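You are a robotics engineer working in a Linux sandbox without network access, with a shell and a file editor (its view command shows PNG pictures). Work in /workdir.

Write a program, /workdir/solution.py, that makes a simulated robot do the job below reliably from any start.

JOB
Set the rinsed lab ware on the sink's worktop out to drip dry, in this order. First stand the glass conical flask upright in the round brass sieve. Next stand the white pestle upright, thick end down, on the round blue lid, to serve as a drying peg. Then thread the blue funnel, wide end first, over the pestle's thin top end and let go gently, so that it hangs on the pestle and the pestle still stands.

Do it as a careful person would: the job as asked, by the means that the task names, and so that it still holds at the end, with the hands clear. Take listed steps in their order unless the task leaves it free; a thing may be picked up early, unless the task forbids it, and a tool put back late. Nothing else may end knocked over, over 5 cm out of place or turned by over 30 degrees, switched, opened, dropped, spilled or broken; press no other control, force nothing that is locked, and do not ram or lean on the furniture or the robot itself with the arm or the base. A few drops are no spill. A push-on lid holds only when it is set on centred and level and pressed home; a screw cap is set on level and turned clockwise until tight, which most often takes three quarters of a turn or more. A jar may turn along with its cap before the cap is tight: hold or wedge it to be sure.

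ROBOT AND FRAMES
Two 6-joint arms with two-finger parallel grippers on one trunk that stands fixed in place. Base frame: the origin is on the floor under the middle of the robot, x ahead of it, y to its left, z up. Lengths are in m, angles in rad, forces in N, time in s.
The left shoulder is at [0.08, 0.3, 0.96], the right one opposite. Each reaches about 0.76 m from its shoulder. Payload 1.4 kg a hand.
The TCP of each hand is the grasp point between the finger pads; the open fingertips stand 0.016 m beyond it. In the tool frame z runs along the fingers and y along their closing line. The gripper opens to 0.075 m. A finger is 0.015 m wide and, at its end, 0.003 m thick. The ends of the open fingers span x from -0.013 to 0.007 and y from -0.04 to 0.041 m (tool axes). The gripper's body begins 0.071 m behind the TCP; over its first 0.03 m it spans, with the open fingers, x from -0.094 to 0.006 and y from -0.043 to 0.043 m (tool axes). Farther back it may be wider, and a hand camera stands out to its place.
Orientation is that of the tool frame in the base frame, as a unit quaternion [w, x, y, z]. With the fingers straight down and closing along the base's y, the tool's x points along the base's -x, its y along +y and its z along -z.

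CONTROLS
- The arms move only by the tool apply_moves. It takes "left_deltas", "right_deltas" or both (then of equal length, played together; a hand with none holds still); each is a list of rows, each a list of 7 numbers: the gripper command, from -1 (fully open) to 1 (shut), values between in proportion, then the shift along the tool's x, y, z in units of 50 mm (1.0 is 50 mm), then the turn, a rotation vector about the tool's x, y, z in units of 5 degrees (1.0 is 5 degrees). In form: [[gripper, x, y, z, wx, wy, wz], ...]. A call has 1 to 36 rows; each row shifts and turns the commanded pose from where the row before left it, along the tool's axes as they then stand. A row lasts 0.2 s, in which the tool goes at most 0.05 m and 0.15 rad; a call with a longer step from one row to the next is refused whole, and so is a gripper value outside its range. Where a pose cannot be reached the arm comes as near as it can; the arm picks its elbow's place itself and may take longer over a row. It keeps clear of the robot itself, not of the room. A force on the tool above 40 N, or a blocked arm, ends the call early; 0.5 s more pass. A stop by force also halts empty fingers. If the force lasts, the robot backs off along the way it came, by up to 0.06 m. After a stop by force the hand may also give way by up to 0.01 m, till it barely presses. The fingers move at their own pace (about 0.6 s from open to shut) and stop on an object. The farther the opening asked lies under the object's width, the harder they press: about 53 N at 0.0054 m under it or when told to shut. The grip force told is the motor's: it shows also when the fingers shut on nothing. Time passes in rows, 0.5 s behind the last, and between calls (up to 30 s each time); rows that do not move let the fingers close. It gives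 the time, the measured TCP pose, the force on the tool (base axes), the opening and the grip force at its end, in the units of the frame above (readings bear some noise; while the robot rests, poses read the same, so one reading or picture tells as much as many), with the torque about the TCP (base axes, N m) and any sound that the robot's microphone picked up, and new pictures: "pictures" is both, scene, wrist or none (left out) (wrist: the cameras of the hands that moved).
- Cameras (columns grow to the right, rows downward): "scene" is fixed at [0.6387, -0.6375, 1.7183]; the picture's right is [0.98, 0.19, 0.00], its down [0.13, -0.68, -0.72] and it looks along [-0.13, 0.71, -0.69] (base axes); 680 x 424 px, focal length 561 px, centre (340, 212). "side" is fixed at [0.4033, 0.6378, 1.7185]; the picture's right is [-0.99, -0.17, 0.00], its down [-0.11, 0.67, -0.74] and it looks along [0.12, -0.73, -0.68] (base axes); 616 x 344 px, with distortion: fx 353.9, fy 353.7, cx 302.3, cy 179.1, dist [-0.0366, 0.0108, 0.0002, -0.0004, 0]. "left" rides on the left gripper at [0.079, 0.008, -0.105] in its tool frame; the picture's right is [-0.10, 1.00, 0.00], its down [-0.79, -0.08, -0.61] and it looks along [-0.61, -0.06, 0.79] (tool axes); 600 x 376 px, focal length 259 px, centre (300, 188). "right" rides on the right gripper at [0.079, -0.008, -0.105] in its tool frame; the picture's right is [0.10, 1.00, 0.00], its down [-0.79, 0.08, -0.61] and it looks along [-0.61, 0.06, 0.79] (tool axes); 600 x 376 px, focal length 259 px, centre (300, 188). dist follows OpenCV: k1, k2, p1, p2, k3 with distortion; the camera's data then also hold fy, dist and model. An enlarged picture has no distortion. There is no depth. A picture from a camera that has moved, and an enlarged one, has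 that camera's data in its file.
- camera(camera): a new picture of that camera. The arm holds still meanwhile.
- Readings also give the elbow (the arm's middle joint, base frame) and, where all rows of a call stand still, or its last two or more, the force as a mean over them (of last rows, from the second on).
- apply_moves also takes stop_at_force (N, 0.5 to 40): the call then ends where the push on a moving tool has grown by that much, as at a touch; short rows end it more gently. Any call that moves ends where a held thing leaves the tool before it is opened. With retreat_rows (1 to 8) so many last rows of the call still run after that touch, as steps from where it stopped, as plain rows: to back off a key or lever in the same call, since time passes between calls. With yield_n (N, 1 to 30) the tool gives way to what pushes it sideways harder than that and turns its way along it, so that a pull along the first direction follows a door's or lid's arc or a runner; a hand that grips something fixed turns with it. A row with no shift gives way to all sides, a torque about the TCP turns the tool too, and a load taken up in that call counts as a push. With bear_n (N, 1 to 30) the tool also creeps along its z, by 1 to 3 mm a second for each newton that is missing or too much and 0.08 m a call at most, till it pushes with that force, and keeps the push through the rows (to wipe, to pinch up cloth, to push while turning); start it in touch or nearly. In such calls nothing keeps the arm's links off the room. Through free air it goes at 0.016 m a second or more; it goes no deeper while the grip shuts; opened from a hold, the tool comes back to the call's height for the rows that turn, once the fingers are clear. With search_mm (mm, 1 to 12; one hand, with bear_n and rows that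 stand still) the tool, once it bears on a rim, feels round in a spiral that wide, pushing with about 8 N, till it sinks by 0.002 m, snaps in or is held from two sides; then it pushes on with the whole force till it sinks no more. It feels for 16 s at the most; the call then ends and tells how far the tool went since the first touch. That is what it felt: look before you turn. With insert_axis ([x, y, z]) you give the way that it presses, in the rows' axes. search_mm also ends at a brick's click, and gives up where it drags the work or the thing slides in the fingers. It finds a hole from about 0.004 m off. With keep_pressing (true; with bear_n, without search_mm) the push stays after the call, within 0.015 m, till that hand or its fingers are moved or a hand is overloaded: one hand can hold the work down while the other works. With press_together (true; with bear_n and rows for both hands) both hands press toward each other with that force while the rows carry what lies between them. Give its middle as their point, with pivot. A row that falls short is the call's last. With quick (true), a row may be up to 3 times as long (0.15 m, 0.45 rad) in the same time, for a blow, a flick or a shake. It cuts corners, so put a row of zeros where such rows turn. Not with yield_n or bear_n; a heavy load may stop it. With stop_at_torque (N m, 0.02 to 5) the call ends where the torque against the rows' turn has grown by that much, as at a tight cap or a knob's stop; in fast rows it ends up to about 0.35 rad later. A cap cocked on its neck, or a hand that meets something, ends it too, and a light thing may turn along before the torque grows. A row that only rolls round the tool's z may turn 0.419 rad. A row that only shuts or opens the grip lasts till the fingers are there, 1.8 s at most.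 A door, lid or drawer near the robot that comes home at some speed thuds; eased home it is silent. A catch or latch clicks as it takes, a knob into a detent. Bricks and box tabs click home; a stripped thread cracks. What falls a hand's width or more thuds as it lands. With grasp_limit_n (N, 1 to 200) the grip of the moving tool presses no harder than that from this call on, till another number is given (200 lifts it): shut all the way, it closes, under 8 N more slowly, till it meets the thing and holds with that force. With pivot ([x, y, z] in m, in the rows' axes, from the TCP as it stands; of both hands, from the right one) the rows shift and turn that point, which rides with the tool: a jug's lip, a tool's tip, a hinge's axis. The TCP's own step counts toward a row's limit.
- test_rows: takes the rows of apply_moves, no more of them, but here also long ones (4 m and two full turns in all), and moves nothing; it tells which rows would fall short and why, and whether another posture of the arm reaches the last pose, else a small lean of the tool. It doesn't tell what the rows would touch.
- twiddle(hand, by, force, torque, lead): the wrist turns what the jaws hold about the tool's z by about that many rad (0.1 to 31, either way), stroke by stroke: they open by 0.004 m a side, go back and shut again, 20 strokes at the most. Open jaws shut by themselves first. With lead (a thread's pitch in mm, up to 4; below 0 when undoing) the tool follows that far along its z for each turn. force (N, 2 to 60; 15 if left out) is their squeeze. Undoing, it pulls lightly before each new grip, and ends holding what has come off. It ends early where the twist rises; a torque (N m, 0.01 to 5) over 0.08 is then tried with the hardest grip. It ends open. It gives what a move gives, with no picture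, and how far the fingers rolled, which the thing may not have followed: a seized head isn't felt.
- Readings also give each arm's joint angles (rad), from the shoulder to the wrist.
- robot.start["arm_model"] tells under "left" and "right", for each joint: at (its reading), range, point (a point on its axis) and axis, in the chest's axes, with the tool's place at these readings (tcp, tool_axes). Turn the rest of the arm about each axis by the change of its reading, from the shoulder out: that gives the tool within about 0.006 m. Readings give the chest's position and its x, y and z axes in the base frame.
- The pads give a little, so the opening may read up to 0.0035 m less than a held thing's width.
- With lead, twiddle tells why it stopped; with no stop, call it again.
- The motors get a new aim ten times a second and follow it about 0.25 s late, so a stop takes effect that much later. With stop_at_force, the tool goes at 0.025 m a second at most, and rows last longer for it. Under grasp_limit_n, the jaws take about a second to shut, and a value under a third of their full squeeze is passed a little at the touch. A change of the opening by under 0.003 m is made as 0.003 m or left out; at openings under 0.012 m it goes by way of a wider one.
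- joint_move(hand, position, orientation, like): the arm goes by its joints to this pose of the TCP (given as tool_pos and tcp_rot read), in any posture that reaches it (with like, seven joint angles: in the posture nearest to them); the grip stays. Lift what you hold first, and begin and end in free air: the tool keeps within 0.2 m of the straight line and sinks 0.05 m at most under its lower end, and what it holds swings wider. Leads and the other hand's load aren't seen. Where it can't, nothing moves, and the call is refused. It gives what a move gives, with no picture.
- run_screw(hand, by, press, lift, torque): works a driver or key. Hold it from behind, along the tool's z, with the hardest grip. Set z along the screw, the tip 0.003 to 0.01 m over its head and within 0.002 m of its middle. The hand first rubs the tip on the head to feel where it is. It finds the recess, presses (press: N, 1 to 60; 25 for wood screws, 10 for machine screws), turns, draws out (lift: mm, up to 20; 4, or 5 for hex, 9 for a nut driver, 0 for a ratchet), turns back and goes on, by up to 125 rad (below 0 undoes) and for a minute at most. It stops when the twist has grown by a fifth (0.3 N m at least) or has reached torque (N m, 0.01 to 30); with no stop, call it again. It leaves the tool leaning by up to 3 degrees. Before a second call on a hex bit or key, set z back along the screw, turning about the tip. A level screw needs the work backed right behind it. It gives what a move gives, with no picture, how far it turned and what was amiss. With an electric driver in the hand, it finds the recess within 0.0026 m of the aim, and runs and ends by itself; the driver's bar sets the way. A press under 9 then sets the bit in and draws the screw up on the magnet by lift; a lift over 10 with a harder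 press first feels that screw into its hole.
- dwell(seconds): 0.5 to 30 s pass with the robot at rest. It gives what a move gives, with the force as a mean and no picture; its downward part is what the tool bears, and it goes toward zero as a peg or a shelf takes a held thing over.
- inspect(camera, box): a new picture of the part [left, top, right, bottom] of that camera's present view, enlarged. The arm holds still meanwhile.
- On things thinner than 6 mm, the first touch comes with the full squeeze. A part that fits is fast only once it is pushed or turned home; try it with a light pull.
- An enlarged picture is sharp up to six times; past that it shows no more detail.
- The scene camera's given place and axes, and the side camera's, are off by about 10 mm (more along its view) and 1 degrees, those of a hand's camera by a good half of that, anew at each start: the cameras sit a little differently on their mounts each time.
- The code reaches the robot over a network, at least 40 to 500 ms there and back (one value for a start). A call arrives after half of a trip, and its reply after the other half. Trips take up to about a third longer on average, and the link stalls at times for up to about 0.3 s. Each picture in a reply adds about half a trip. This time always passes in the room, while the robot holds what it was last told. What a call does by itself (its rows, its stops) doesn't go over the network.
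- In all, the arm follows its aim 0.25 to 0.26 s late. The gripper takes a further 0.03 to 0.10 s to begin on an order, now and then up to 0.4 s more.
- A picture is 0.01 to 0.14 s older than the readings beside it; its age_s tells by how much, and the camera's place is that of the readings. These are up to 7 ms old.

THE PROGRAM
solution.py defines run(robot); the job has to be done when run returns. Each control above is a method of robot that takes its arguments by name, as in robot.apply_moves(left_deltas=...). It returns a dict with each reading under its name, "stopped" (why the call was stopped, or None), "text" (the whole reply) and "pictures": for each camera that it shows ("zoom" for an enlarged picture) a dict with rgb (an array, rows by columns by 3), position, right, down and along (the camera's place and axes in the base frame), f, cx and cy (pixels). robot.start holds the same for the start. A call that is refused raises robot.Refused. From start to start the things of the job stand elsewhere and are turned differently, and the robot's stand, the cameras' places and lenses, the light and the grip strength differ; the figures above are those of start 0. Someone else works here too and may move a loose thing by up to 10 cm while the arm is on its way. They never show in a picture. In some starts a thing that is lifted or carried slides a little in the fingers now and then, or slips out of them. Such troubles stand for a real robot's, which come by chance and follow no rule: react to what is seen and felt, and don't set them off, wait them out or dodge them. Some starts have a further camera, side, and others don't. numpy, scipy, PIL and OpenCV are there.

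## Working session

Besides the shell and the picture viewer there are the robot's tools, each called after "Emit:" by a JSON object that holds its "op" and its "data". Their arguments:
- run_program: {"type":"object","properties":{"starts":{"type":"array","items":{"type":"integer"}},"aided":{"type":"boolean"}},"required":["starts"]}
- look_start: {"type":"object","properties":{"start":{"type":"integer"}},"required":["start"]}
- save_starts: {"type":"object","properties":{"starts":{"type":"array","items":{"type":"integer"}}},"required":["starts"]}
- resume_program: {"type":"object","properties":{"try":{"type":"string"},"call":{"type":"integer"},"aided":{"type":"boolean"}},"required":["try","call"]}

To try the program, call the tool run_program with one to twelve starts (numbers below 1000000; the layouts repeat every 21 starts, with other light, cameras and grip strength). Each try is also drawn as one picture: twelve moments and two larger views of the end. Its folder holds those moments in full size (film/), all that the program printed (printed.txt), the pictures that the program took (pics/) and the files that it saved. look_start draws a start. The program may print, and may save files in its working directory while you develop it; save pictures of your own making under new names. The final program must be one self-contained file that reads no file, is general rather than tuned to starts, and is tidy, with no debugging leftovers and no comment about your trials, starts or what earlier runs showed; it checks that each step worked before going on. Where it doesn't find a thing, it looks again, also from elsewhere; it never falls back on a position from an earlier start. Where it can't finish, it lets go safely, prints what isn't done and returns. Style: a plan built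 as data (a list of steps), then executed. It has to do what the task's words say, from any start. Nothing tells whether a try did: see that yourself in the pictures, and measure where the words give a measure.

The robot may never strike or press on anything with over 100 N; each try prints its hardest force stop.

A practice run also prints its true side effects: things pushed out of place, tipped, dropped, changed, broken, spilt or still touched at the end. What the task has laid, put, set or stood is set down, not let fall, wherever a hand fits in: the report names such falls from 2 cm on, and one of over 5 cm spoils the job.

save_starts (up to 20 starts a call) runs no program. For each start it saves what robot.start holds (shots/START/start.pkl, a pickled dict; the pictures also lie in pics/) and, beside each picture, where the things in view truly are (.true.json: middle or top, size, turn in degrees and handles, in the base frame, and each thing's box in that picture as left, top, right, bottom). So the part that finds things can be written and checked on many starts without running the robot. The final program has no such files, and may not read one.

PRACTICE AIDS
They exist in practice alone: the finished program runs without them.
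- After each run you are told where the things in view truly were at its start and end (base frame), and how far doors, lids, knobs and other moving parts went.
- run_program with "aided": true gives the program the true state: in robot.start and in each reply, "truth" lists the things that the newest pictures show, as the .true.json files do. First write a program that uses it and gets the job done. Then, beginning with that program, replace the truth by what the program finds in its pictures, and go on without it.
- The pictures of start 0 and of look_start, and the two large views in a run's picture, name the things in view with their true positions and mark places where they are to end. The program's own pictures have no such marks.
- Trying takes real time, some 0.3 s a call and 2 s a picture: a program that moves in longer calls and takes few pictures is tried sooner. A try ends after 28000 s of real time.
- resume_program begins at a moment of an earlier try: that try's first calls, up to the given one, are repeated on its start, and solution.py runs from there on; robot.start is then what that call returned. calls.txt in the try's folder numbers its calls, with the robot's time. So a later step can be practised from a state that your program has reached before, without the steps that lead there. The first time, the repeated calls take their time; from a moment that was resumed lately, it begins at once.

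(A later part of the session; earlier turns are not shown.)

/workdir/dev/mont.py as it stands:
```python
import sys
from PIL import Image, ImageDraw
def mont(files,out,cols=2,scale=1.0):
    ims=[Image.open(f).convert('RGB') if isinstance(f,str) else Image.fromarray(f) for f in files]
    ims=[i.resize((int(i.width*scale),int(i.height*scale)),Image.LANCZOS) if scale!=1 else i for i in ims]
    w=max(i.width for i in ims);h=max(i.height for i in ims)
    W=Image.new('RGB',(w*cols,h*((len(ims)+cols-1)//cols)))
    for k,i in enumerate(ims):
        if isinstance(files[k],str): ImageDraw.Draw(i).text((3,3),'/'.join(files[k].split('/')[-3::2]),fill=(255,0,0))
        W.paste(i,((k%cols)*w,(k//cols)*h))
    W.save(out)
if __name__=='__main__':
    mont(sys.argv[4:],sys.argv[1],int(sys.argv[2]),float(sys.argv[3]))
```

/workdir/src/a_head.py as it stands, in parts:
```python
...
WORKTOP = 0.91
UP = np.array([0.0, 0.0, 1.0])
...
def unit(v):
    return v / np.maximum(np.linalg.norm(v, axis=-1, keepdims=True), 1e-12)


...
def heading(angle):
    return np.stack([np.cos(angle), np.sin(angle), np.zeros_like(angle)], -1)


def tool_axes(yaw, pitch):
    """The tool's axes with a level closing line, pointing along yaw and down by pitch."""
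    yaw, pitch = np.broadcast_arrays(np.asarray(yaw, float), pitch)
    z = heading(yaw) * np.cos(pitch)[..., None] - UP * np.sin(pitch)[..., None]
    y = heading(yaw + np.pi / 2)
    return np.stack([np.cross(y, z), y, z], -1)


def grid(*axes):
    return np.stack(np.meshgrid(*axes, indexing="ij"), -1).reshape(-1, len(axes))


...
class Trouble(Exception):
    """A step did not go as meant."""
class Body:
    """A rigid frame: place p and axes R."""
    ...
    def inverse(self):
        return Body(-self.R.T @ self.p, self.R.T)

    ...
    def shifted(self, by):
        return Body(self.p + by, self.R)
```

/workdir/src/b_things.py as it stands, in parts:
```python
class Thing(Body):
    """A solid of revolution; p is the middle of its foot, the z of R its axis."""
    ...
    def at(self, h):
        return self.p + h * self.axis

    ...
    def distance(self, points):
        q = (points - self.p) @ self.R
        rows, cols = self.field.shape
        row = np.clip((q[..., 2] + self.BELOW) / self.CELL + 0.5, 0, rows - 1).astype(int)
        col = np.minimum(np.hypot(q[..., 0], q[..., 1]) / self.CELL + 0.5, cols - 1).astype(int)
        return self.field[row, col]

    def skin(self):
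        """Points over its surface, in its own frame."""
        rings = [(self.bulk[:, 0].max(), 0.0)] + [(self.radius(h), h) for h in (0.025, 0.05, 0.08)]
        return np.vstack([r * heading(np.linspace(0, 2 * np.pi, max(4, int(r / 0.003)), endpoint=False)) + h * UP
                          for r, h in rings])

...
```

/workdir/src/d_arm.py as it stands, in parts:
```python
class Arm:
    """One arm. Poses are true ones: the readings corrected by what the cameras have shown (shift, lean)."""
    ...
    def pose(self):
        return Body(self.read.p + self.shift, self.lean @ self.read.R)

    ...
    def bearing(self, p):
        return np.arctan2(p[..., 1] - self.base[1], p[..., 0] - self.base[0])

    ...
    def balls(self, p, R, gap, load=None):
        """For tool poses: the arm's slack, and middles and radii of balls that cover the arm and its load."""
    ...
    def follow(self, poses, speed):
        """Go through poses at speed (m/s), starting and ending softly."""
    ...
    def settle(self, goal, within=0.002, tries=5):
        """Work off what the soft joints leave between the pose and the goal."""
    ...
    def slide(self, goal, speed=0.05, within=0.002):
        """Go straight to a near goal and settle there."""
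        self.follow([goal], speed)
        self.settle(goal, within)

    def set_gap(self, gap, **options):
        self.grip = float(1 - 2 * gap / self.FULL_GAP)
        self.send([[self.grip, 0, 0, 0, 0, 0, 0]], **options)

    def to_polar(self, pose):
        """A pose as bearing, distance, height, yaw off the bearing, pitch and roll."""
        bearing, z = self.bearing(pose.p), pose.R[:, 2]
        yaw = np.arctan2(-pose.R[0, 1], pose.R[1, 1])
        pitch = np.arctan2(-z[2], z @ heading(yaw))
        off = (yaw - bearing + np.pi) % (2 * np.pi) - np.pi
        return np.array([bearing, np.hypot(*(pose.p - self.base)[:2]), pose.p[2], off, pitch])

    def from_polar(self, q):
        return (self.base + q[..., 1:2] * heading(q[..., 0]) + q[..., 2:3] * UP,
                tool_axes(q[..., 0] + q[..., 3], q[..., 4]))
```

```bash
cd /workdir/src; cat > e_plan.py <<'E'

STAND_OFF = 0.065
LIFT = 0.025


def clearance(arm, p, R, gap, things, load=None, other=None):
    """For tool poses: the arm's slack, and the least distance of arm and load to things, worktop and other arm."""
    slack, middles, radii = arm.balls(p, R, gap, load)
    room = (middles[..., :-12, 2] - radii[:-12]).min(-1) - WORKTOP + 0.004
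    for thing in things:
        room = np.minimum(room, (thing.distance(middles) - radii).min(-1))
    if other:
        _, theirs, _ = other.balls(other.pose.p, other.pose.R, other.gap)
        apart = np.linalg.norm(middles[..., ::5, None, :] - theirs[::6], axis=-1)
        room = np.minimum(room, apart.min((-1, -2)) - 0.09)
    return slack, room


def unease(slack, room):
    """The cost of being near the arm's limits or near an obstacle."""
    return (np.maximum(0.015 - slack, 0) / 0.01) ** 2 + (np.maximum(0.028 - room, 0) / 0.008) ** 2 \
        + 1e3 * ((slack < 0) | (room < 0.003)) * (1 + 100 * np.maximum(-slack, -room).clip(0))


def route(arm, goal, things, other):
    """A clear way for the arm and its load to the goal, low where it carries something."""
    load = arm.held.skin() @ arm.in_hand.R.T + arm.in_hand.p if arm.held else None
    a, b = arm.to_polar(arm.pose), arm.to_polar(goal)
    blend = np.array([np.interp(np.linspace(0, 4, 45), np.arange(5), row) for row in np.eye(5)]).T

    def poses(vias):
        ends = np.ones((len(vias), 1, 1))
        return arm.from_polar(blend @ np.concatenate([ends * a, vias, ends * b], 1))

    def judge(vias):
        p, R = poses(vias)
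        slack, room = clearance(arm, p, R, arm.gap, things, load, other)
        slack[:, [0, 1, -2, -1]], room[:, [0, -1]] = 1, 1
        steps = np.linalg.norm(np.diff(p, axis=1), axis=-1) + 0.1 * np.linalg.norm(np.diff(R, axis=1), axis=(-1, -2))
        worry = unease(slack + 0.002, room)
        height = 5 * (p[:, 1:, 2] - WORKTOP) if arm.held else 0
        return (steps * (1 + height + worry[:, 1:])).sum(1) + 0.02 * worry.max(1), worry.max(1)

    straight = a + (b - a) * np.array([[0.25], [0.5], [0.75]])
    best, rng = straight[None], np.random.default_rng(0)
    if judge(best)[1][0] > 1:
        scale = np.array([0.12, 0.06, 0.05, 0.1, 0.0 if arm.held else 0.15])
        vias = a + (b - a) * np.sort(rng.uniform(-0.4, 1.4, (240, 3, 1)).clip(0, 1), axis=1)
        vias[..., 0] += rng.normal(0, 0.12, (240, 1))
        vias[..., 1] -= rng.uniform(0, 0.2, (240, 1)) * rng.uniform(0, 1, (240, 3))
        vias[..., 2] = np.maximum(vias[..., 2], rng.uniform(1.0, 1.25, (240, 1)))
        for shrink in (1, 0.7, 0.5, 0.35, 0.25, 0.15, None):
            vias = np.concatenate([best, vias])
            best = vias[np.argsort(judge(vias)[0])[:4]]
            if shrink:
                vias = np.repeat(best, 15, 0) + shrink * scale * rng.normal(size=(60, 3, 5)) * rng.integers(2, size=(60, 3, 1))
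        if judge(best[:1])[1][0] >= 1e3:
            raise Trouble(f"no clear way for the {arm.name} arm")
    p, R = poses(best[:1])
    return [Body(*pose) for pose in zip(p[0, 1:-1], R[0, 1:-1])] + [goal]


def backwards(R):
    """The way an open hand leaves a thing: back along its fingers, but never downward."""
    back = -R[..., 2]
    return unit(back - UP * np.minimum(back[..., 2:], 0))


def grip_pose(foot, yaw, grasp):
    """Tool poses on an upright thing; a grasp is (pitch, height on the thing, its axis' depth beyond the TCP)."""
    R = tool_axes(yaw, grasp[..., 0])
    return foot + grasp[..., 1:2] * UP - grasp[..., 2:3] * R[..., 2], R


def visit_cost(arm, p, R, rise, things):
    """The cost of coming to tool poses with an open hand and of leaving them upward by rise, or the reverse."""
    back = backwards(R)
    way = np.stack([p, p + 0.5 * STAND_OFF * back, p + STAND_OFF * back, p + rise], -2)
    slack, room = clearance(arm, way, np.stack([R] * 4, -3), arm.FULL_GAP, things)
    return unease(slack.min(-1), room.min(-1))


YAWS = np.radians([0, -10, 10, -20, 20, -32, 32, -45, 45])


def pick_costs(arm, thing, things):
    """All grasps of a standing thing, each with its best yaw and its cost."""
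    grasps = grid(np.radians([-8, -4, 0, 4, 8, 14, 20, 26]), thing.grips, (-0.002, 0.004, 0.008))
    yaws = arm.bearing(thing.p) + YAWS
    p, R = grip_pose(thing.p, yaws, grasps[:, None])
    cost = visit_cost(arm, p, R, LIFT * UP + 0.012 * backwards(R), things) + (YAWS / 0.5) ** 2
    liking = ((grasps[:, 0] - 0.35) / 0.3) ** 2 + 60 * (grasps[:, 1] - thing.grips[0]) \
        + ((grasps[:, 2] + 0.002) / 0.006) ** 2 + 4 * np.hypot(*(thing.p - arm.base)[:2])
    return grasps, yaws[cost.argmin(1)], cost.min(1) + liking


def place_costs(arm, grasps, feet, rise, things):
    """For each grasp and foot: the best yaw to set the thing down with, and its cost."""
    yaws = arm.bearing(feet)[:, None] + YAWS
    p, R = grip_pose(feet[:, None], yaws, grasps[:, None, None])
    cost = visit_cost(arm, p, R, rise * UP, things) + (YAWS / 0.5) ** 2
    return yaws[np.arange(len(feet)), cost.argmin(2)], cost.min(2)


def seats(arm, support):
    """Feet for a thing on a support, their costs, and how far it has to rise to clear the support's top."""
    ring = heading(arm.bearing(support.p) + np.radians([180, 120, 240, 60, 300]))
    offsets = np.vstack([np.zeros(3), support.room / 2 * ring, support.room * ring][:3 if support.room else 1])
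    cost = (np.linalg.norm(offsets, axis=1) / 0.015) ** 2
    return support.at(support.floor) + offsets, cost, support.height - support.floor + 0.016

E
cat > ../dev/skel.py <<'E'
import pickle, time
FULL={'flask':'conical flask','sieve':'test sieve','pestle':'porcelain pestle','lid':'quicklime tub lid','funnel':'funnel'}
np.set_printoptions(precision=4,suppress=True,linewidth=200)
OUT=open('out.txt','w')
def say(*a): print(*a,file=OUT,flush=True)
def run(robot):
    LOG=[]
    try: main(robot,LOG)
    except Trouble as e: print('TROUBLE',e)
    finally: pickle.dump(LOG,open('log.pkl','wb'))
def main(robot,LOG):
    s=robot.start; LOG.append(('start',s))
    W={k:Thing(k) for k in FULL}; TR={}
    def truth(r):
        for k,n in FULL.items():
            for t in r.get('truth',[]):
                if t['name']==n: TR[k]=t
    def foot(k):
        t=TR[k]; p=np.array(t['centre']); p[2]=t['foot_top_z'][0]
        if k=='funnel': p-=0.01*heading(np.radians(t['yaw']))
        return p
    truth(s)
    for k in W: W[k].p=foot(k)
    arms=[Arm(robot,'left'),Arm(robot,'right')]
    def snap(tag,cams,a=None,k=None):
        for c in cams:
            r=robot.camera(camera=c); truth(r)
            LOG.append((tag+':'+c,dict(r=r,truth=dict(TR),arms={x.name:(x.read.p,x.read.R,x.gap) for x in arms})))
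        if a:
            say(tag,a.name,'t',r['clock'],'pos',a.read.p,'lead',(a.aim.p-a.read.p)*1000,'gap',a.gap,k,foot(k),'rel',(foot(k)-a.read.p)*1000,'tilt',TR[k]['tilt'])
            for j in W:
                if j!=k and np.linalg.norm(foot(j)-W[j].p)>0.004: say('   MOVED',j,W[j].p,foot(j),TR[j]['tilt']); W[j].p=foot(j)
    def park(a,target):
        b=a.bearing(target); p,R=a.from_polar(np.array([b,0.24,1.15,0,np.radians(60)]))
        a.follow(route(a,Body(p,R),list(W.values()),None),0.18)
    mid=np.mean([t.p for t in W.values()],0)
    for a in arms:
        q=a.to_polar(a.pose)
        a.follow([Body(*a.from_polar(np.array(x))) for x in([q[0],0.24,max(q[2],1.0),0,1.4],[q[0],0.24,1.15,0,1.05])],0.18)
        park(a,mid)
    snap('survey',['scene','left','right'])
    for k,d in(('flask','sieve'),('pestle','lid'),('funnel','pestle')):
        th=W[k]; rest=[t for t in W.values() if t is not th]; opts=[]; t0=time.process_time()
        for a in arms:
            G,Y,C=pick_costs(a,th,rest); feet,fc,rise=seats(a,W[d]); i=np.argsort(C)[:20]; G,Y,C=G[i],Y[i],C[i]
            Y2,C2=place_costs(a,G,feet,rise,rest); tot=C[:,None]+C2+fc; g,f=np.unravel_index(tot.argmin(),tot.shape)
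            opts.append((tot[g,f],a,G[g],Y[g],feet[f],Y2[g,f],rise))
        c,a,g,y,ft,y2,rise=min(opts,key=lambda o:o[0]); o=arms[a is arms[0]]
        say(k,a.name,'cost',[round(x[0],1) for x in opts],'pitch',np.degrees(g[0]),g[1:],'off',np.degrees(y-a.bearing(th.p)),np.degrees(y2-a.bearing(ft)),ft-W[d].p,'cpu',time.process_time()-t0)
        if c>1e3: say('skip'); continue
        park(o,W[d].p)
        p,R=grip_pose(th.p,y,g); st=Body(p+STAND_OFF*backwards(R),R)
        a.follow(route(a,st,list(W.values()),o),0.15); a.settle(st); snap(k+':stand',['scene',a.name],a,k)
        if np.linalg.norm(foot(k)-th.p)>0.004:
            say('   MOVED',k); th.p=foot(k); p,R=grip_pose(th.p,y,g); st=Body(p+STAND_OFF*backwards(R),R); a.slide(st)
        a.slide(Body(p+0.03*backwards(R),R)); snap(k+':near',[a.name],a,k)
        a.slide(Body(p,R)); snap(k+':at',[a.name],a,k)
        a.set_gap(0); snap(k+':shut',['scene',a.name],a,k)
        a.in_hand=a.pose.inverse()@th; a.held=th
        a.slide(Body(p+LIFT*UP+0.012*backwards(R),R),within=0.006); snap(k+':lift',['scene',a.name],a,k)
        p,R=grip_pose(ft,y2,g); hv=Body(p+rise*UP,R)
        t0=time.process_time(); way=route(a,hv,rest,o); say('route cpu',time.process_time()-t0,'zmax',max(w.p[2] for w in way))
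        a.follow(way,0.08); a.settle(hv); snap(k+':hover',['scene','side',a.name,o.name],a,k)
        for c in('scene','side',o.name):
            v=LOG[[i for i,x in enumerate(LOG) if x[0]==k+':hover:'+c][0]][1]['r']['pictures'][c]
            dd=th.at(0.04)-v['position']; z=dd@v['along']; u=np.array([v['cx']+v['f']*dd@v['right']/z,v['cy']+v['f']*dd@v['down']/z]); Hh,Ww=v['rgb'].shape[:2]
            kk=np.clip(z*Hh/v['f']/0.24,1,6); l=int(np.clip(u[0]-Ww/kk/2,0,Ww-Ww/kk)); t=int(np.clip(u[1]-Hh/kk/2,0,Hh-Hh/kk))
            LOG.append((k+':hoverzoom:'+c,dict(r=robot.inspect(camera=c,box=[l,t,int(l+Ww/kk),int(t+Hh/kk)]),truth=dict(TR))))
        err=ft+rise*UP-foot(k); p=p+err
        if k=='funnel': a.slide(Body(p+rise*UP,R))
        for dz in ((0.012,0.006,0.002,-0.002) if k=='funnel' else (0.006,0.002,-0.002,-0.005)):
            a.slide(Body(p+dz*UP,R),within=0.002 if dz>0 else 0.02); snap(k+':down%d'%(dz*1000),['scene'],a,k)
        a.held=None; a.set_gap(a.gap+0.008); a.set_gap(0.075); snap(k+':open',['scene',o.name],a,k); th.p=foot(k); th.R=np.eye(3)
        a.follow([a.pose.shifted(STAND_OFF*backwards(R))],0.06); snap(k+':back',['scene'],a,k)
        park(a,mid)
    snap('end',['scene','left','right'])
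E
cd ..; cat src/a_head.py src/b_things.py src/d_arm.py src/e_plan.py dev/skel.py > solution.py
```

```text
(no output)
```

Emit:
{"op": "run_program", "data": {"starts": [0,1], "aided": true}}

```text
start 0: the program crashed; ended at 18 s after 12 calls; force stops 0; side effects: none; picture: runs/007_start0/film.png
truly, at the start (base frame, m): conical flask middle [0.734, 0.037, 0.982], turned 56.0 degrees; test sieve middle [0.552, 0.2, 0.935], turned -180.0 degrees; porcelain pestle middle [0.714, -0.201, 0.97], turned -6.0 degrees; quicklime tub lid middle [0.5, 0.006, 0.916], turned 175.0 degrees; funnel middle [0.666, -0.101, 0.972], turned -5.0 degrees
truly, at the end (base frame, m): conical flask middle [0.734, 0.037, 0.982], turned 56.0 degrees; test sieve middle [0.552, 0.2, 0.935], turned -180.0 degrees; porcelain pestle middle [0.714, -0.201, 0.97], turned -6.0 degrees; quicklime tub lid middle [0.5, 0.006, 0.916], turned 175.0 degrees; funnel middle [0.666, -0.101, 0.972], turned -5.0 degrees; lime remover bottle middle [0.932, -0.16, 1.045], turned 180.0 degrees; lime remover bottle trigger middle [0.969, -0.16, 1.135], turned to -0.0 degrees (shut 0.0, open 20.0)
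truly, parts that move: lime remover bottle trigger turns from 0 (shut) to 20 (open) degrees: -0 at the start, -0 to -0 on the way, -0 at the end
Traceback (most recent call last):
  File "solution.py", line 468, in run
    try: main(robot,LOG)
         ~~~~^^^^^^^^^^^
  File "solution.py", line 513, in main
    a.follow(route(a,st,list(W.values()),o),0.15); a.settle(st); snap(k+':stand',['scene',a.name],a,k)
                                                                 ~~~~^^^^^^^^^^^^^^^^^^^^^^^^^^^^^^^^^
  File "solution.py", line 490, in snap
    say(tag,a.name,'t',r['clock'],'pos',a.read.p,'lead',(a.aim.p-a.read.p)*1000,'gap',a.gap,k,foot(k),'rel',(foot(k)-a.read.p)*1000,'tilt',TR[k]['tilt'])
                       ~^^^^^^^^^
KeyError: 'clock'

start 1: the program crashed; ended at 25 s after 16 calls; force stops 0; side effects: none; picture: runs/007_start1/film.png
truly, at the start (base frame, m): conical flask middle [0.773, 0.002, 0.982], turned -46.0 degrees; test sieve middle [0.628, 0.234, 0.937], turned -96.0 degrees; porcelain pestle middle [0.636, -0.119, 0.97], turned 56.0 degrees; quicklime tub lid middle [0.515, 0.021, 0.916], turned 174.0 degrees; funnel middle [0.508, -0.172, 0.972], turned -73.0 degrees
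truly, at the end (base frame, m): conical flask middle [0.773, 0.002, 0.982], turned -46.0 degrees; test sieve middle [0.628, 0.234, 0.937], turned -96.0 degrees; porcelain pestle middle [0.636, -0.119, 0.97], turned 56.0 degrees; quicklime tub lid middle [0.515, 0.021, 0.916], turned 174.0 degrees; funnel middle [0.508, -0.172, 0.972], turned -73.0 degrees; lime remover bottle middle [0.91, -0.16, 1.045], turned -180.0 degrees; lime remover bottle trigger middle [0.946, -0.16, 1.135], turned to -0.0 degrees (shut 0.0, open 20.0)
truly, parts that move: lime remover bottle trigger turns from 0 (shut) to 20 (open) degrees: -0 at the start, -0 to -0 on the way, -0 at the end
Traceback (most recent call last):
  File "solution.py", line 468, in run
    try: main(robot,LOG)
         ~~~~^^^^^^^^^^^
  File "solution.py", line 513, in main
    a.follow(route(a,st,list(W.values()),o),0.15); a.settle(st); snap(k+':stand',['scene',a.name],a,k)
                                                                 ~~~~^^^^^^^^^^^^^^^^^^^^^^^^^^^^^^^^^
  File "solution.py", line 490, in snap
    say(tag,a.name,'t',r['clock'],'pos',a.read.p,'lead',(a.aim.p-a.read.p)*1000,'gap',a.gap,k,foot(k),'rel',(foot(k)-a.read.p)*1000,'tilt',TR[k]['tilt'])
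                       ~^^^^^^^^^
KeyError: 'clock'
```

```bash
cd /workdir; sed -i "s/'t',r\['clock'\],//" dev/skel.py; cat src/a_head.py src/b_things.py src/d_arm.py src/e_plan.py dev/skel.py > solution.py
```

```text
(no output)
```

Emit:
{"op": "run_program", "data": {"starts": [0,1], "aided": true}}

```text
start 0: the program ran to its end; ended at 180 s after 193 calls; force stops 0; side effects: none; picture: runs/008_start0/film.png
truly, at the start (base frame, m): conical flask middle [0.734, 0.037, 0.982], turned 56.0 degrees; test sieve middle [0.552, 0.2, 0.935], turned -180.0 degrees; porcelain pestle middle [0.714, -0.201, 0.97], turned -6.0 degrees; quicklime tub lid middle [0.5, 0.006, 0.916], turned 175.0 degrees; funnel middle [0.666, -0.101, 0.972], turned -5.0 degrees
truly, at the end (base frame, m): conical flask middle [0.535, 0.205, 0.992], turned 42.0 degrees; test sieve middle [0.563, 0.221, 0.935], turned -171.0 degrees; porcelain pestle middle [0.502, 0.005, 0.974], turned 20.0 degrees; quicklime tub lid middle [0.503, 0.008, 0.916], turned 175.0 degrees; funnel middle [0.512, 0.007, 1.026], turned 11.0 degrees
truly, parts that move: lime remover bottle trigger turns from 0 (shut) to 20 (open) degrees: -0 at the start, -0 to -0 on the way, -0 at the end

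start 1: the program ran to its end; ended at 235 s after 212 calls; force stops 0; side effects: none; picture: runs/008_start1/film.png
truly, at the start (base frame, m): conical flask middle [0.773, 0.002, 0.982], turned -46.0 degrees; test sieve middle [0.628, 0.234, 0.937], turned -96.0 degrees; porcelain pestle middle [0.636, -0.119, 0.97], turned 56.0 degrees; quicklime tub lid middle [0.515, 0.021, 0.916], turned 174.0 degrees; funnel middle [0.508, -0.172, 0.972], turned -73.0 degrees
truly, at the end (base frame, m): conical flask middle [0.864, -0.012, 0.982], turned -44.0 degrees; test sieve middle [0.628, 0.234, 0.937], turned -96.0 degrees; porcelain pestle middle [0.52, 0.022, 0.974], turned 54.0 degrees; quicklime tub lid middle [0.519, 0.025, 0.916], turned 174.0 degrees; funnel middle [0.526, 0.014, 1.026], turned -54.0 degrees
truly, parts that move: lime remover bottle trigger turns from 0 (shut) to 20 (open) degrees: -0 at the start, -0 to -0 on the way, -0 at the end
```

```bash
cd /workdir; cat runs/008_start0/out.txt runs/008_start1/out.txt | sed 's/  */ /g'
```

```text
flask left cost [np.float64(5.4), np.float64(7.4)] pitch 8.0 [ 0.122 -0.002] off 20.0 0.0 [-0.0147 0.003 0.01 ] cpu 0.11218607700000005
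flask:stand left pos [0.672 0.0375 1.0401] lead [-0.3226 1.8976 10.6074] gap 0.075 flask [0.753 0.109 0.91 ] rel [ 81. 71.5 -130.1] tilt 0
 MOVED flask
flask:near left pos [0.7261 0.1004 1.0365] lead [ 3.8677 34.2369 -25.6032] gap 0.075 flask [0.753 0.109 0.91 ] rel [ 26.9 8.6 -126.5] tilt 0
 MOVED sieve [0.552 0.2 0.91 ] [0.572 0.221 0.91 ] 0
flask:at left pos [0.7553 0.1068 1.0242] lead [ 0.0801 18.5271 -1.7701] gap 0.075 flask [0.753 0.109 0.91 ] rel [ -2.3 2.2 -114.2] tilt 0
flask:shut left pos [0.7552 0.1063 1.0239] lead [ 0.1801 19.0271 -1.4701] gap 0.0374 flask [0.752 0.105 0.91 ] rel [ -3.2 -1.3 -113.9] tilt 0
flask:lift left pos [0.7428 0.1104 1.0635] lead [ 3.5803 -0.3897 6.188 ] gap 0.0374 flask [0.738 0.114 0.947] rel [ -4.8 3.6 -116.5] tilt 5
 MOVED sieve [0.572 0.221 0.91 ] [0.564 0.221 0.91 ] 0
route cpu 0.48959319700000004 zmax 1.1070797271076809
flask:hover left pos [0.5396 0.2024 1.0965] lead [ 1.2676 0.9827 22.4525] gap 0.0374 flask [0.533 0.204 0.981] rel [ -6.6 1.6 -115.5] tilt 5
flask:down6 left pos [0.5434 0.2014 1.041 ] lead [ 5.6259 -0.6573 14.065 ] gap 0.0374 flask [0.537 0.204 0.926] rel [ -6.4 2.6 -115. ] tilt 4
flask:down2 left pos [0.5436 0.2013 1.0378] lead [ 4.9259 -0.3573 12.265 ] gap 0.0374 flask [0.537 0.204 0.924] rel [ -6.6 2.7 -113.8] tilt 4
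flask:down-2 left pos [0.5412 0.2022 1.0322] lead [ 2.342 -0.6191 2.5217] gap 0.0374 flask [0.536 0.204 0.919] rel [ -5.2 1.8 -113.2] tilt 3
flask:down-5 left pos [0.542 0.202 1.032] lead [ 1.542 -0.4191 -0.2783] gap 0.0372 flask [0.537 0.204 0.919] rel [ -5. 2. -113.] tilt 3
flask:open left pos [0.5418 0.2015 1.032 ] lead [ 1.742 0.0809 -0.2783] gap 0.075 flask [0.535 0.205 0.92 ] rel [ -6.8 3.5 -112. ] tilt 0
flask:back left pos [0.4799 0.2131 1.0416] lead [-1.1777 1.2207 -0.5537] gap 0.075 flask [0.535 0.205 0.92 ] rel [ 55.1 -8.1 -121.6] tilt 0
pestle right cost [np.float64(5880.4), np.float64(2.6)] pitch 20.0 [ 0.098 -0.002] off 0.0 0.0 [0. 0. 0.003] cpu 0.099497057
pestle:stand right pos [ 0.6565 -0.2099 1.0283] lead [-0.7352 -1.3425 -2.7109] gap 0.075 pestle [ 0.714 -0.201 0.91 ] rel [ 57.5 8.9 -118.3] tilt 0
pestle:near right pos [ 0.6879 -0.205 1.0177] lead [ 0.77 -0.2761 -4.1469] gap 0.075 pestle [ 0.714 -0.201 0.91 ] rel [ 26.1 4. -107.7] tilt 0
pestle:at right pos [ 0.7156 -0.2003 1.0064] lead [ 0.0746 -1.2561 -9.9521] gap 0.075 pestle [ 0.714 -0.201 0.91 ] rel [ -1.6 -0.7 -96.4] tilt 0
pestle:shut right pos [ 0.716 -0.2008 1.0062] lead [-0.3254 -0.7561 -9.7521] gap 0.0175 pestle [ 0.714 -0.197 0.91 ] rel [ -2. 3.8 -96.2] tilt 2
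pestle:lift right pos [ 0.7042 -0.2024 1.0357] lead [ 1.5684 1.1316 15.5889] gap 0.0175 pestle [ 0.7 -0.199 0.937] rel [ -4.2 3.4 -98.7] tilt 4
route cpu 0.357812735 zmax 1.0624401705937052
pestle:hover right pos [0.501 0.0071 1.0346] lead [ 2.5288 4.8191 10.6479] gap 0.0175 pestle [0.501 0.002 0.937] rel [ 0. -5.1 -97.6] tilt 4
pestle:down6 right pos [0.5002 0.0113 1.0156] lead [2.3576 2.3383 6.3958] gap 0.0175 pestle [0.5 0.006 0.918] rel [ -0.2 -5.3 -97.6] tilt 4
pestle:down2 right pos [0.4994 0.01 1.0118] lead [ 3.2576 3.2383 12.9958] gap 0.0173 pestle [0.499 0.006 0.914] rel [ -0.4 -4. -97.8] tilt 4
pestle:down-2 right pos [0.5017 0.0102 1.0103] lead [-1.1571 0.873 -0.984 ] gap 0.0173 pestle [0.501 0.007 0.914] rel [ -0.7 -3.2 -96.3] tilt 2
pestle:down-5 right pos [0.5012 0.0113 1.0106] lead [-0.6571 -0.227 -4.284 ] gap 0.0173 pestle [0.501 0.008 0.914] rel [ -0.2 -3.3 -96.6] tilt 2
pestle:open right pos [0.5013 0.0107 1.0095] lead [-0.7571 0.373 -3.184 ] gap 0.0746 pestle [0.502 0.005 0.914] rel [ 0.7 -5.7 -95.5] tilt 0
pestle:back right pos [ 0.4544 -0.0232 1.0317] lead [-3.2456 -0.974 0.0313] gap 0.0746 pestle [0.502 0.005 0.914] rel [ 47.6 28.2 -117.7] tilt 0
funnel right cost [np.float64(5.6), np.float64(2.5)] pitch 20.0 [ 0.1 -0.002] off 0.0 0.0 [0. 0. 0.0475] cpu 0.02485296899999989
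funnel:stand right pos [ 0.5991 -0.1185 1.0306] lead [ 2.9183 -0.5007 0.4945] gap 0.0746 funnel [ 0.656 -0.1001 0.91 ] rel [ 56.9381 18.3716 -120.6 ] tilt 0
funnel:near right pos [ 0.6304 -0.1077 1.0208] lead [ 2.0838 -0.2875 -5.1469] gap 0.0746 funnel [ 0.656 -0.1001 0.91 ] rel [ 25.6381 7.5716 -110.8 ] tilt 0
funnel:at right pos [ 0.6572 -0.1 1.0102] lead [ 1.7398 0.4382 -5.2681] gap 0.0746 funnel [ 0.656 -0.1001 0.91 ] rel [ -1.1619 -0.1284 -100.2 ] tilt 0
funnel:shut right pos [ 0.6573 -0.1 1.0098] lead [ 1.6398 0.4382 -4.8681] gap 0.0163 funnel [ 0.655 -0.0971 0.91 ] rel [ -2.2619 2.8716 -99.8 ] tilt 0
funnel:lift right pos [ 0.6479 -0.1032 1.0337] lead [-1.169 0.4209 16.7089] gap 0.0163 funnel [ 0.645 -0.1011 0.929 ] rel [ -2.8619 2.0716 -104.7 ] tilt 2
route cpu 0.4488335939999999 zmax 1.1631035612182763
funnel:hover right pos [0.5027 0.0063 1.1495] lead [-2.1657 -0.263 6.2798] gap 0.0163 funnel [0.5022 0.0041 1.047 ] rel [ -0.5163 -2.2081 -102.5 ] tilt 2
funnel:down12 right pos [0.5028 0.0075 1.0763] lead [-1.8213 0.5529 8.1958] gap 0.0163 funnel [0.5022 0.0041 0.973 ] rel [ -0.6163 -3.4081 -103.3 ] tilt 2
funnel:down6 right pos [0.5034 0.0074 1.0705] lead [-0.6106 0.4265 8.5479] gap 0.0163 funnel [0.5032 0.0051 0.968 ] rel [ -0.2163 -2.3081 -102.5 ] tilt 1
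funnel:down2 right pos [0.5039 0.0066 1.0641] lead [-1.4106 0.6265 6.1479] gap 0.0163 funnel [0.5032 0.0051 0.962 ] rel [ -0.7163 -1.5081 -102.1 ] tilt 1
funnel:down-2 right pos [0.505 0.0071 1.0633] lead [-1.6369 -0.1245 -1.484 ] gap 0.0163 funnel [0.5042 0.0061 0.963 ] rel [ -0.8163 -1.0081 -100.3 ] tilt 0
funnel:open right pos [0.5049 0.0068 1.061 ] lead [-1.5369 0.1755 0.816 ] gap 0.075 funnel [0.5022 0.0051 0.962 ] rel [ -2.7163 -1.7081 -99. ] tilt 1
funnel:back right pos [ 0.4587 -0.0258 1.0829] lead [-4.0727 -2.0904 0.3313] gap 0.075 funnel [0.5022 0.0051 0.962 ] rel [ 43.4837 30.8919 -120.9 ] tilt 1
flask left cost [np.float64(13.8), np.float64(17.9)] pitch -4.0 [0.132 0.008] off 0.0 0.0 [-0.0149 0.0017 0.01 ] cpu 0.11770863100000006
flask:stand left pos [0.7064 0.0308 1.0416] lead [ 0.2566 0.8727 -7.2322] gap 0.075 flask [ 0.864 -0.012 0.91 ] rel [ 157.6 -42.8 -131.6] tilt 0
 MOVED flask
flask:near left pos [0.7732 0.0141 1.0279] lead [ 80.7571 -26.4661 23.8979] gap 0.075 flask [ 0.864 -0.012 0.91 ] rel [ 90.8 -26.1 -117.9] tilt 0
flask:at left pos [0.7727 0.011 1.0316] lead [108.9367 -36.5024 15.5499] gap 0.075 flask [ 0.864 -0.012 0.91 ] rel [ 91.3 -23. -121.6] tilt 0
flask:shut left pos [0.7726 0.011 1.0334] lead [109.0367 -36.5024 13.7499] gap 0.0 flask [ 0.864 -0.012 0.91 ] rel [ 91.4 -23. -123.4] tilt 0
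flask:lift left pos [0.7625 0.0144 1.0663] lead [108.0649 -34.6031 3.4167] gap 0.0 flask [ 0.864 -0.012 0.91 ] rel [ 101.5 -26.4 -156.3] tilt 0
route cpu 0.493549059 zmax 1.1129140524185315
flask:hover left pos [0.5204 0.2553 1.0993] lead [109.7731 -35.1512 14.516 ] gap 0.0 flask [ 0.864 -0.012 0.91 ] rel [ 343.6 -267.3 -189.3] tilt 0
flask:down6 left pos [0.2896 0.4909 1.1169] lead [ 89.6733 -15.7285 17.985 ] gap 0.0 flask [ 0.864 -0.012 0.91 ] rel [ 574.4 -502.9 -206.9] tilt 0
flask:down2 left pos [0.2896 0.4909 1.1123] lead [ 89.6733 -15.4702 17.7928] gap 0.0 flask [ 0.864 -0.012 0.91 ] rel [ 574.4 -502.9 -202.3] tilt 0
flask:down-2 left pos [0.2897 0.4909 1.1074] lead [ 89.5733 -15.4187 18.3203] gap 0.0 flask [ 0.864 -0.012 0.91 ] rel [ 574.3 -502.9 -197.4] tilt 0
flask:down-5 left pos [0.2906 0.4907 1.1048] lead [ 88.6733 -15.1793 18.3779] gap 0.0 flask [ 0.864 -0.012 0.91 ] rel [ 573.4 -502.7 -194.8] tilt 0
flask:open left pos [0.2904 0.4907 1.1069] lead [ 88.8733 -15.1793 16.2779] gap 0.075 flask [ 0.864 -0.012 0.91 ] rel [ 573.6 -502.7 -196.9] tilt 0
flask:back left pos [0.2646 0.4962 1.0997] lead [-38.7656 2.0023 7.2 ] gap 0.075 flask [ 0.864 -0.012 0.91 ] rel [ 599.4 -508.2 -189.7] tilt 0
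pestle right cost [np.float64(3.8), np.float64(3.7)] pitch 26.0 [ 0.108 -0.002] off 20.000000000000004 0.0 [0. 0. 0.003] cpu 0.10371386999999999
pestle:stand right pos [ 0.5914 -0.1535 1.0476] lead [-0.337 0.1376 3.3043] gap 0.075 pestle [ 0.636 -0.119 0.91 ] rel [ 44.6 34.5 -137.6] tilt 0
pestle:near right pos [ 0.6157 -0.1339 1.0316] lead [0.1169 1.4945 9.1464] gap 0.075 pestle [ 0.636 -0.119 0.91 ] rel [ 20.3 14.9 -121.6] tilt 0
pestle:at right pos [ 0.6386 -0.118 1.0186] lead [ 1.9544 3.2858 -1.5535] gap 0.075 pestle [ 0.636 -0.119 0.91 ] rel [ -2.6 -1. -108.6] tilt 0
pestle:shut right pos [ 0.6386 -0.1172 1.0192] lead [ 1.9544 2.4858 -2.1535] gap 0.0164 pestle [ 0.638 -0.121 0.91 ] rel [ -0.6 -3.8 -109.2] tilt 2
pestle:lift right pos [ 0.6288 -0.1249 1.0492] lead [ 2.2443 -0.725 12.2208] gap 0.0162 pestle [ 0.625 -0.127 0.939] rel [ -3.8 -2.1 -110.2] tilt 2
route cpu 0.3089904680000002 zmax 1.0706496684032232
pestle:hover right pos [0.517 0.0216 1.047 ] lead [3.327 4.1174 8.8733] gap 0.0162 pestle [0.515 0.013 0.939] rel [ -2. -8.6 -108. ] tilt 3
pestle:down6 right pos [0.5171 0.0312 1.0245] lead [4.2754 3.945 8.793 ] gap 0.0162 pestle [0.515 0.022 0.916] rel [ -2.1 -9.2 -108.5] tilt 4
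pestle:down2 right pos [0.5176 0.0309 1.0222] lead [-2.7623 -1.5275 -2.3535] gap 0.0162 pestle [0.516 0.023 0.914] rel [ -1.6 -7.9 -108.2] tilt 4
 MOVED lid [0.515 0.021 0.91 ] [0.518 0.024 0.91 ] 0
pestle:down-2 right pos [0.518 0.0303 1.0219] lead [-1.5312 -0.2637 -4.7767] gap 0.0162 pestle [0.516 0.023 0.914] rel [ -2. -7.3 -107.9] tilt 4
pestle:down-5 right pos [0.5187 0.0301 1.0218] lead [-2.2312 -0.0637 -7.6767] gap 0.0162 pestle [0.517 0.024 0.914] rel [ -1.7 -6.1 -107.8] tilt 4
pestle:open right pos [0.5185 0.0303 1.0217] lead [-2.0312 -0.2637 -7.5767] gap 0.0746 pestle [0.52 0.022 0.914] rel [ 1.5 -8.3 -107.7] tilt 0
pestle:back right pos [ 0.4745 -0.001 1.0498] lead [-3.7373 -2.3784 0.3941] gap 0.0746 pestle [0.52 0.022 0.914] rel [ 45.5 23. -135.8] tilt 0
funnel right cost [np.float64(2.6), np.float64(1.9)] pitch 20.0 [ 0.1 -0.002] off 0.0 0.0 [0. 0. 0.0475] cpu 0.02443390900000031
funnel:stand right pos [ 0.4489 -0.1816 1.0309] lead [ 0.6313 -0.4372 -5.1055] gap 0.0746 funnel [ 0.5051 -0.1624 0.91 ] rel [ 56.1763 19.163 -120.9 ] tilt 0
funnel:near right pos [ 0.4797 -0.17 1.0206] lead [-1.6707 -0.2394 0.5594] gap 0.0746 funnel [ 0.5051 -0.1624 0.91 ] rel [ 25.3763 7.563 -110.6 ] tilt 0
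funnel:at right pos [ 0.507 -0.1617 1.0085] lead [ 0.3593 -0.1099 -3.7202] gap 0.0746 funnel [ 0.5051 -0.1624 0.91 ] rel [ -1.9237 -0.737 -98.5 ] tilt 0
funnel:shut right pos [ 0.5076 -0.1609 1.0095] lead [-0.2407 -0.9099 -4.7202] gap 0.0161 funnel [ 0.5069 -0.1645 0.91 ] rel [ -0.6902 -3.5894 -99.5 ] tilt 1
funnel:lift right pos [ 0.497 -0.1642 1.0393] lead [ 1.0968 -0.6236 9.3404] gap 0.0161 funnel [ 0.4949 -0.1685 0.937 ] rel [ -2.0902 -4.2894 -102.3 ] tilt 2
route cpu 0.4706433520000002 zmax 1.164279815503238
funnel:hover right pos [0.5215 0.0224 1.15 ] lead [0.7793 3.8555 0.7319] gap 0.016 funnel [0.5221 0.0171 1.048 ] rel [ 0.6221 -5.3098 -102. ] tilt 2
funnel:down12 right pos [0.5196 0.0271 1.0745] lead [-0.1475 1.4628 13.2479] gap 0.0161 funnel [0.5181 0.0231 0.971 ] rel [ -1.4779 -4.0098 -103.5 ] tilt 3
funnel:down6 right pos [0.5201 0.028 1.0739] lead [-0.095 1.0255 3.7958] gap 0.0161 funnel [0.5191 0.0231 0.971 ] rel [ -0.9779 -4.9098 -102.9 ] tilt 3
funnel:down2 right pos [0.52 0.0282 1.0631] lead [-1.965 0.3752 3.6319] gap 0.0161 funnel [0.5201 0.0241 0.96 ] rel [ 0.1221 -4.1098 -103.1 ] tilt 3
funnel:down-2 right pos [0.5211 0.028 1.0629] lead [-1.6825 -0.0124 -2.084 ] gap 0.0161 funnel [0.5201 0.0241 0.96 ] rel [ -0.9779 -3.9098 -102.9 ] tilt 3
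funnel:open right pos [0.5212 0.0277 1.0628] lead [-1.7825 0.2876 -1.984 ] gap 0.075 funnel [0.5201 0.0221 0.961 ] rel [ -1.0779 -5.6098 -101.8 ] tilt 2
funnel:back right pos [ 0.4742 -0.0058 1.0856] lead [-3.0387 -1.5271 -0.5687] gap 0.075 funnel [0.5201 0.0221 0.961 ] rel [ 45.9221 27.8902 -124.6 ] tilt 2
```

View /workdir/runs/008_start1/film.png

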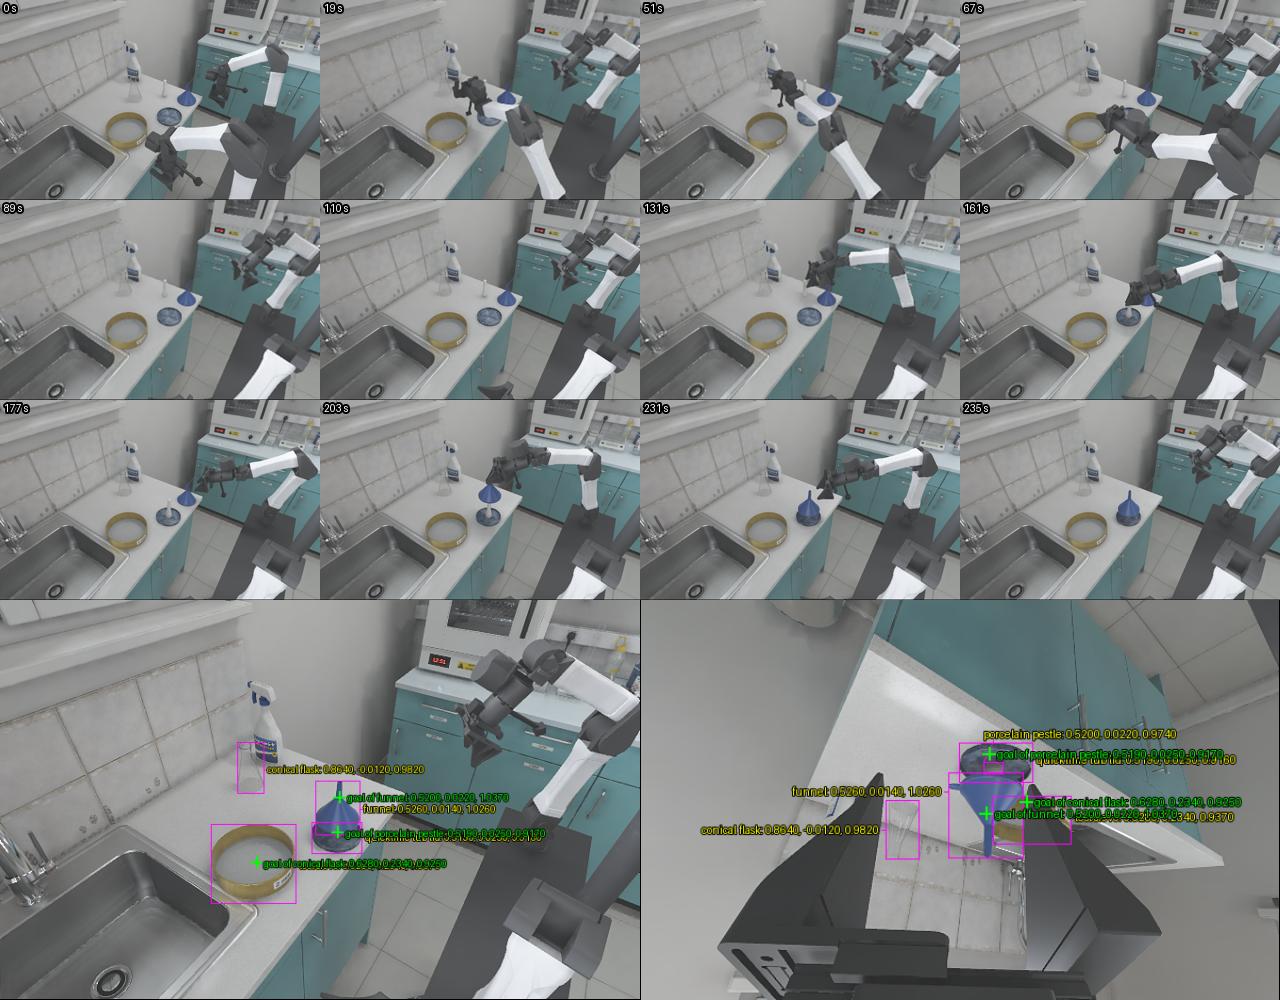

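```bash
cd /workdir; python3 - <<'E'
import pickle,sys
sys.path.insert(0,'dev')
from mont import mont
L=dict(pickle.load(open(f'runs/008_start0/log.pkl','rb')))
g=lambda k: list(L[k]['r']['pictures'].values())[0]['rgb'][:300,100:500]
mont([g(k) for k in ('flask:near:left','flask:at:left','flask:lift:left','pestle:stand:right','pestle:at:right','pestle:lift:right','funnel:stand:right','funnel:at:right','funnel:lift:right')],'/tmp/a.png',3,1.1)
E
head -22 runs/008_start1/calls.txt | tr '\n' ';'
```

```text
1 2.6 s apply_moves;2 5.6 s apply_moves;3 8.3 s apply_moves;4 11.1 s apply_moves;5 11.3 s camera;6 11.6 s camera;7 11.9 s camera;8 14.5 s apply_moves;9 18.8 s apply_moves;10 19.9 s apply_moves;11 21.0 s apply_moves;12 22.1 s apply_moves;13 22.3 s camera;14 22.6 s camera;15 25.5 s apply_moves;16 26.4 s apply_moves;17 27.3 s apply_moves;18 28.4 s apply_moves;19 29.5 s apply_moves;20 30.6 s apply_moves;21 31.5 s apply_moves;22 32.5 s apply_moves;
```

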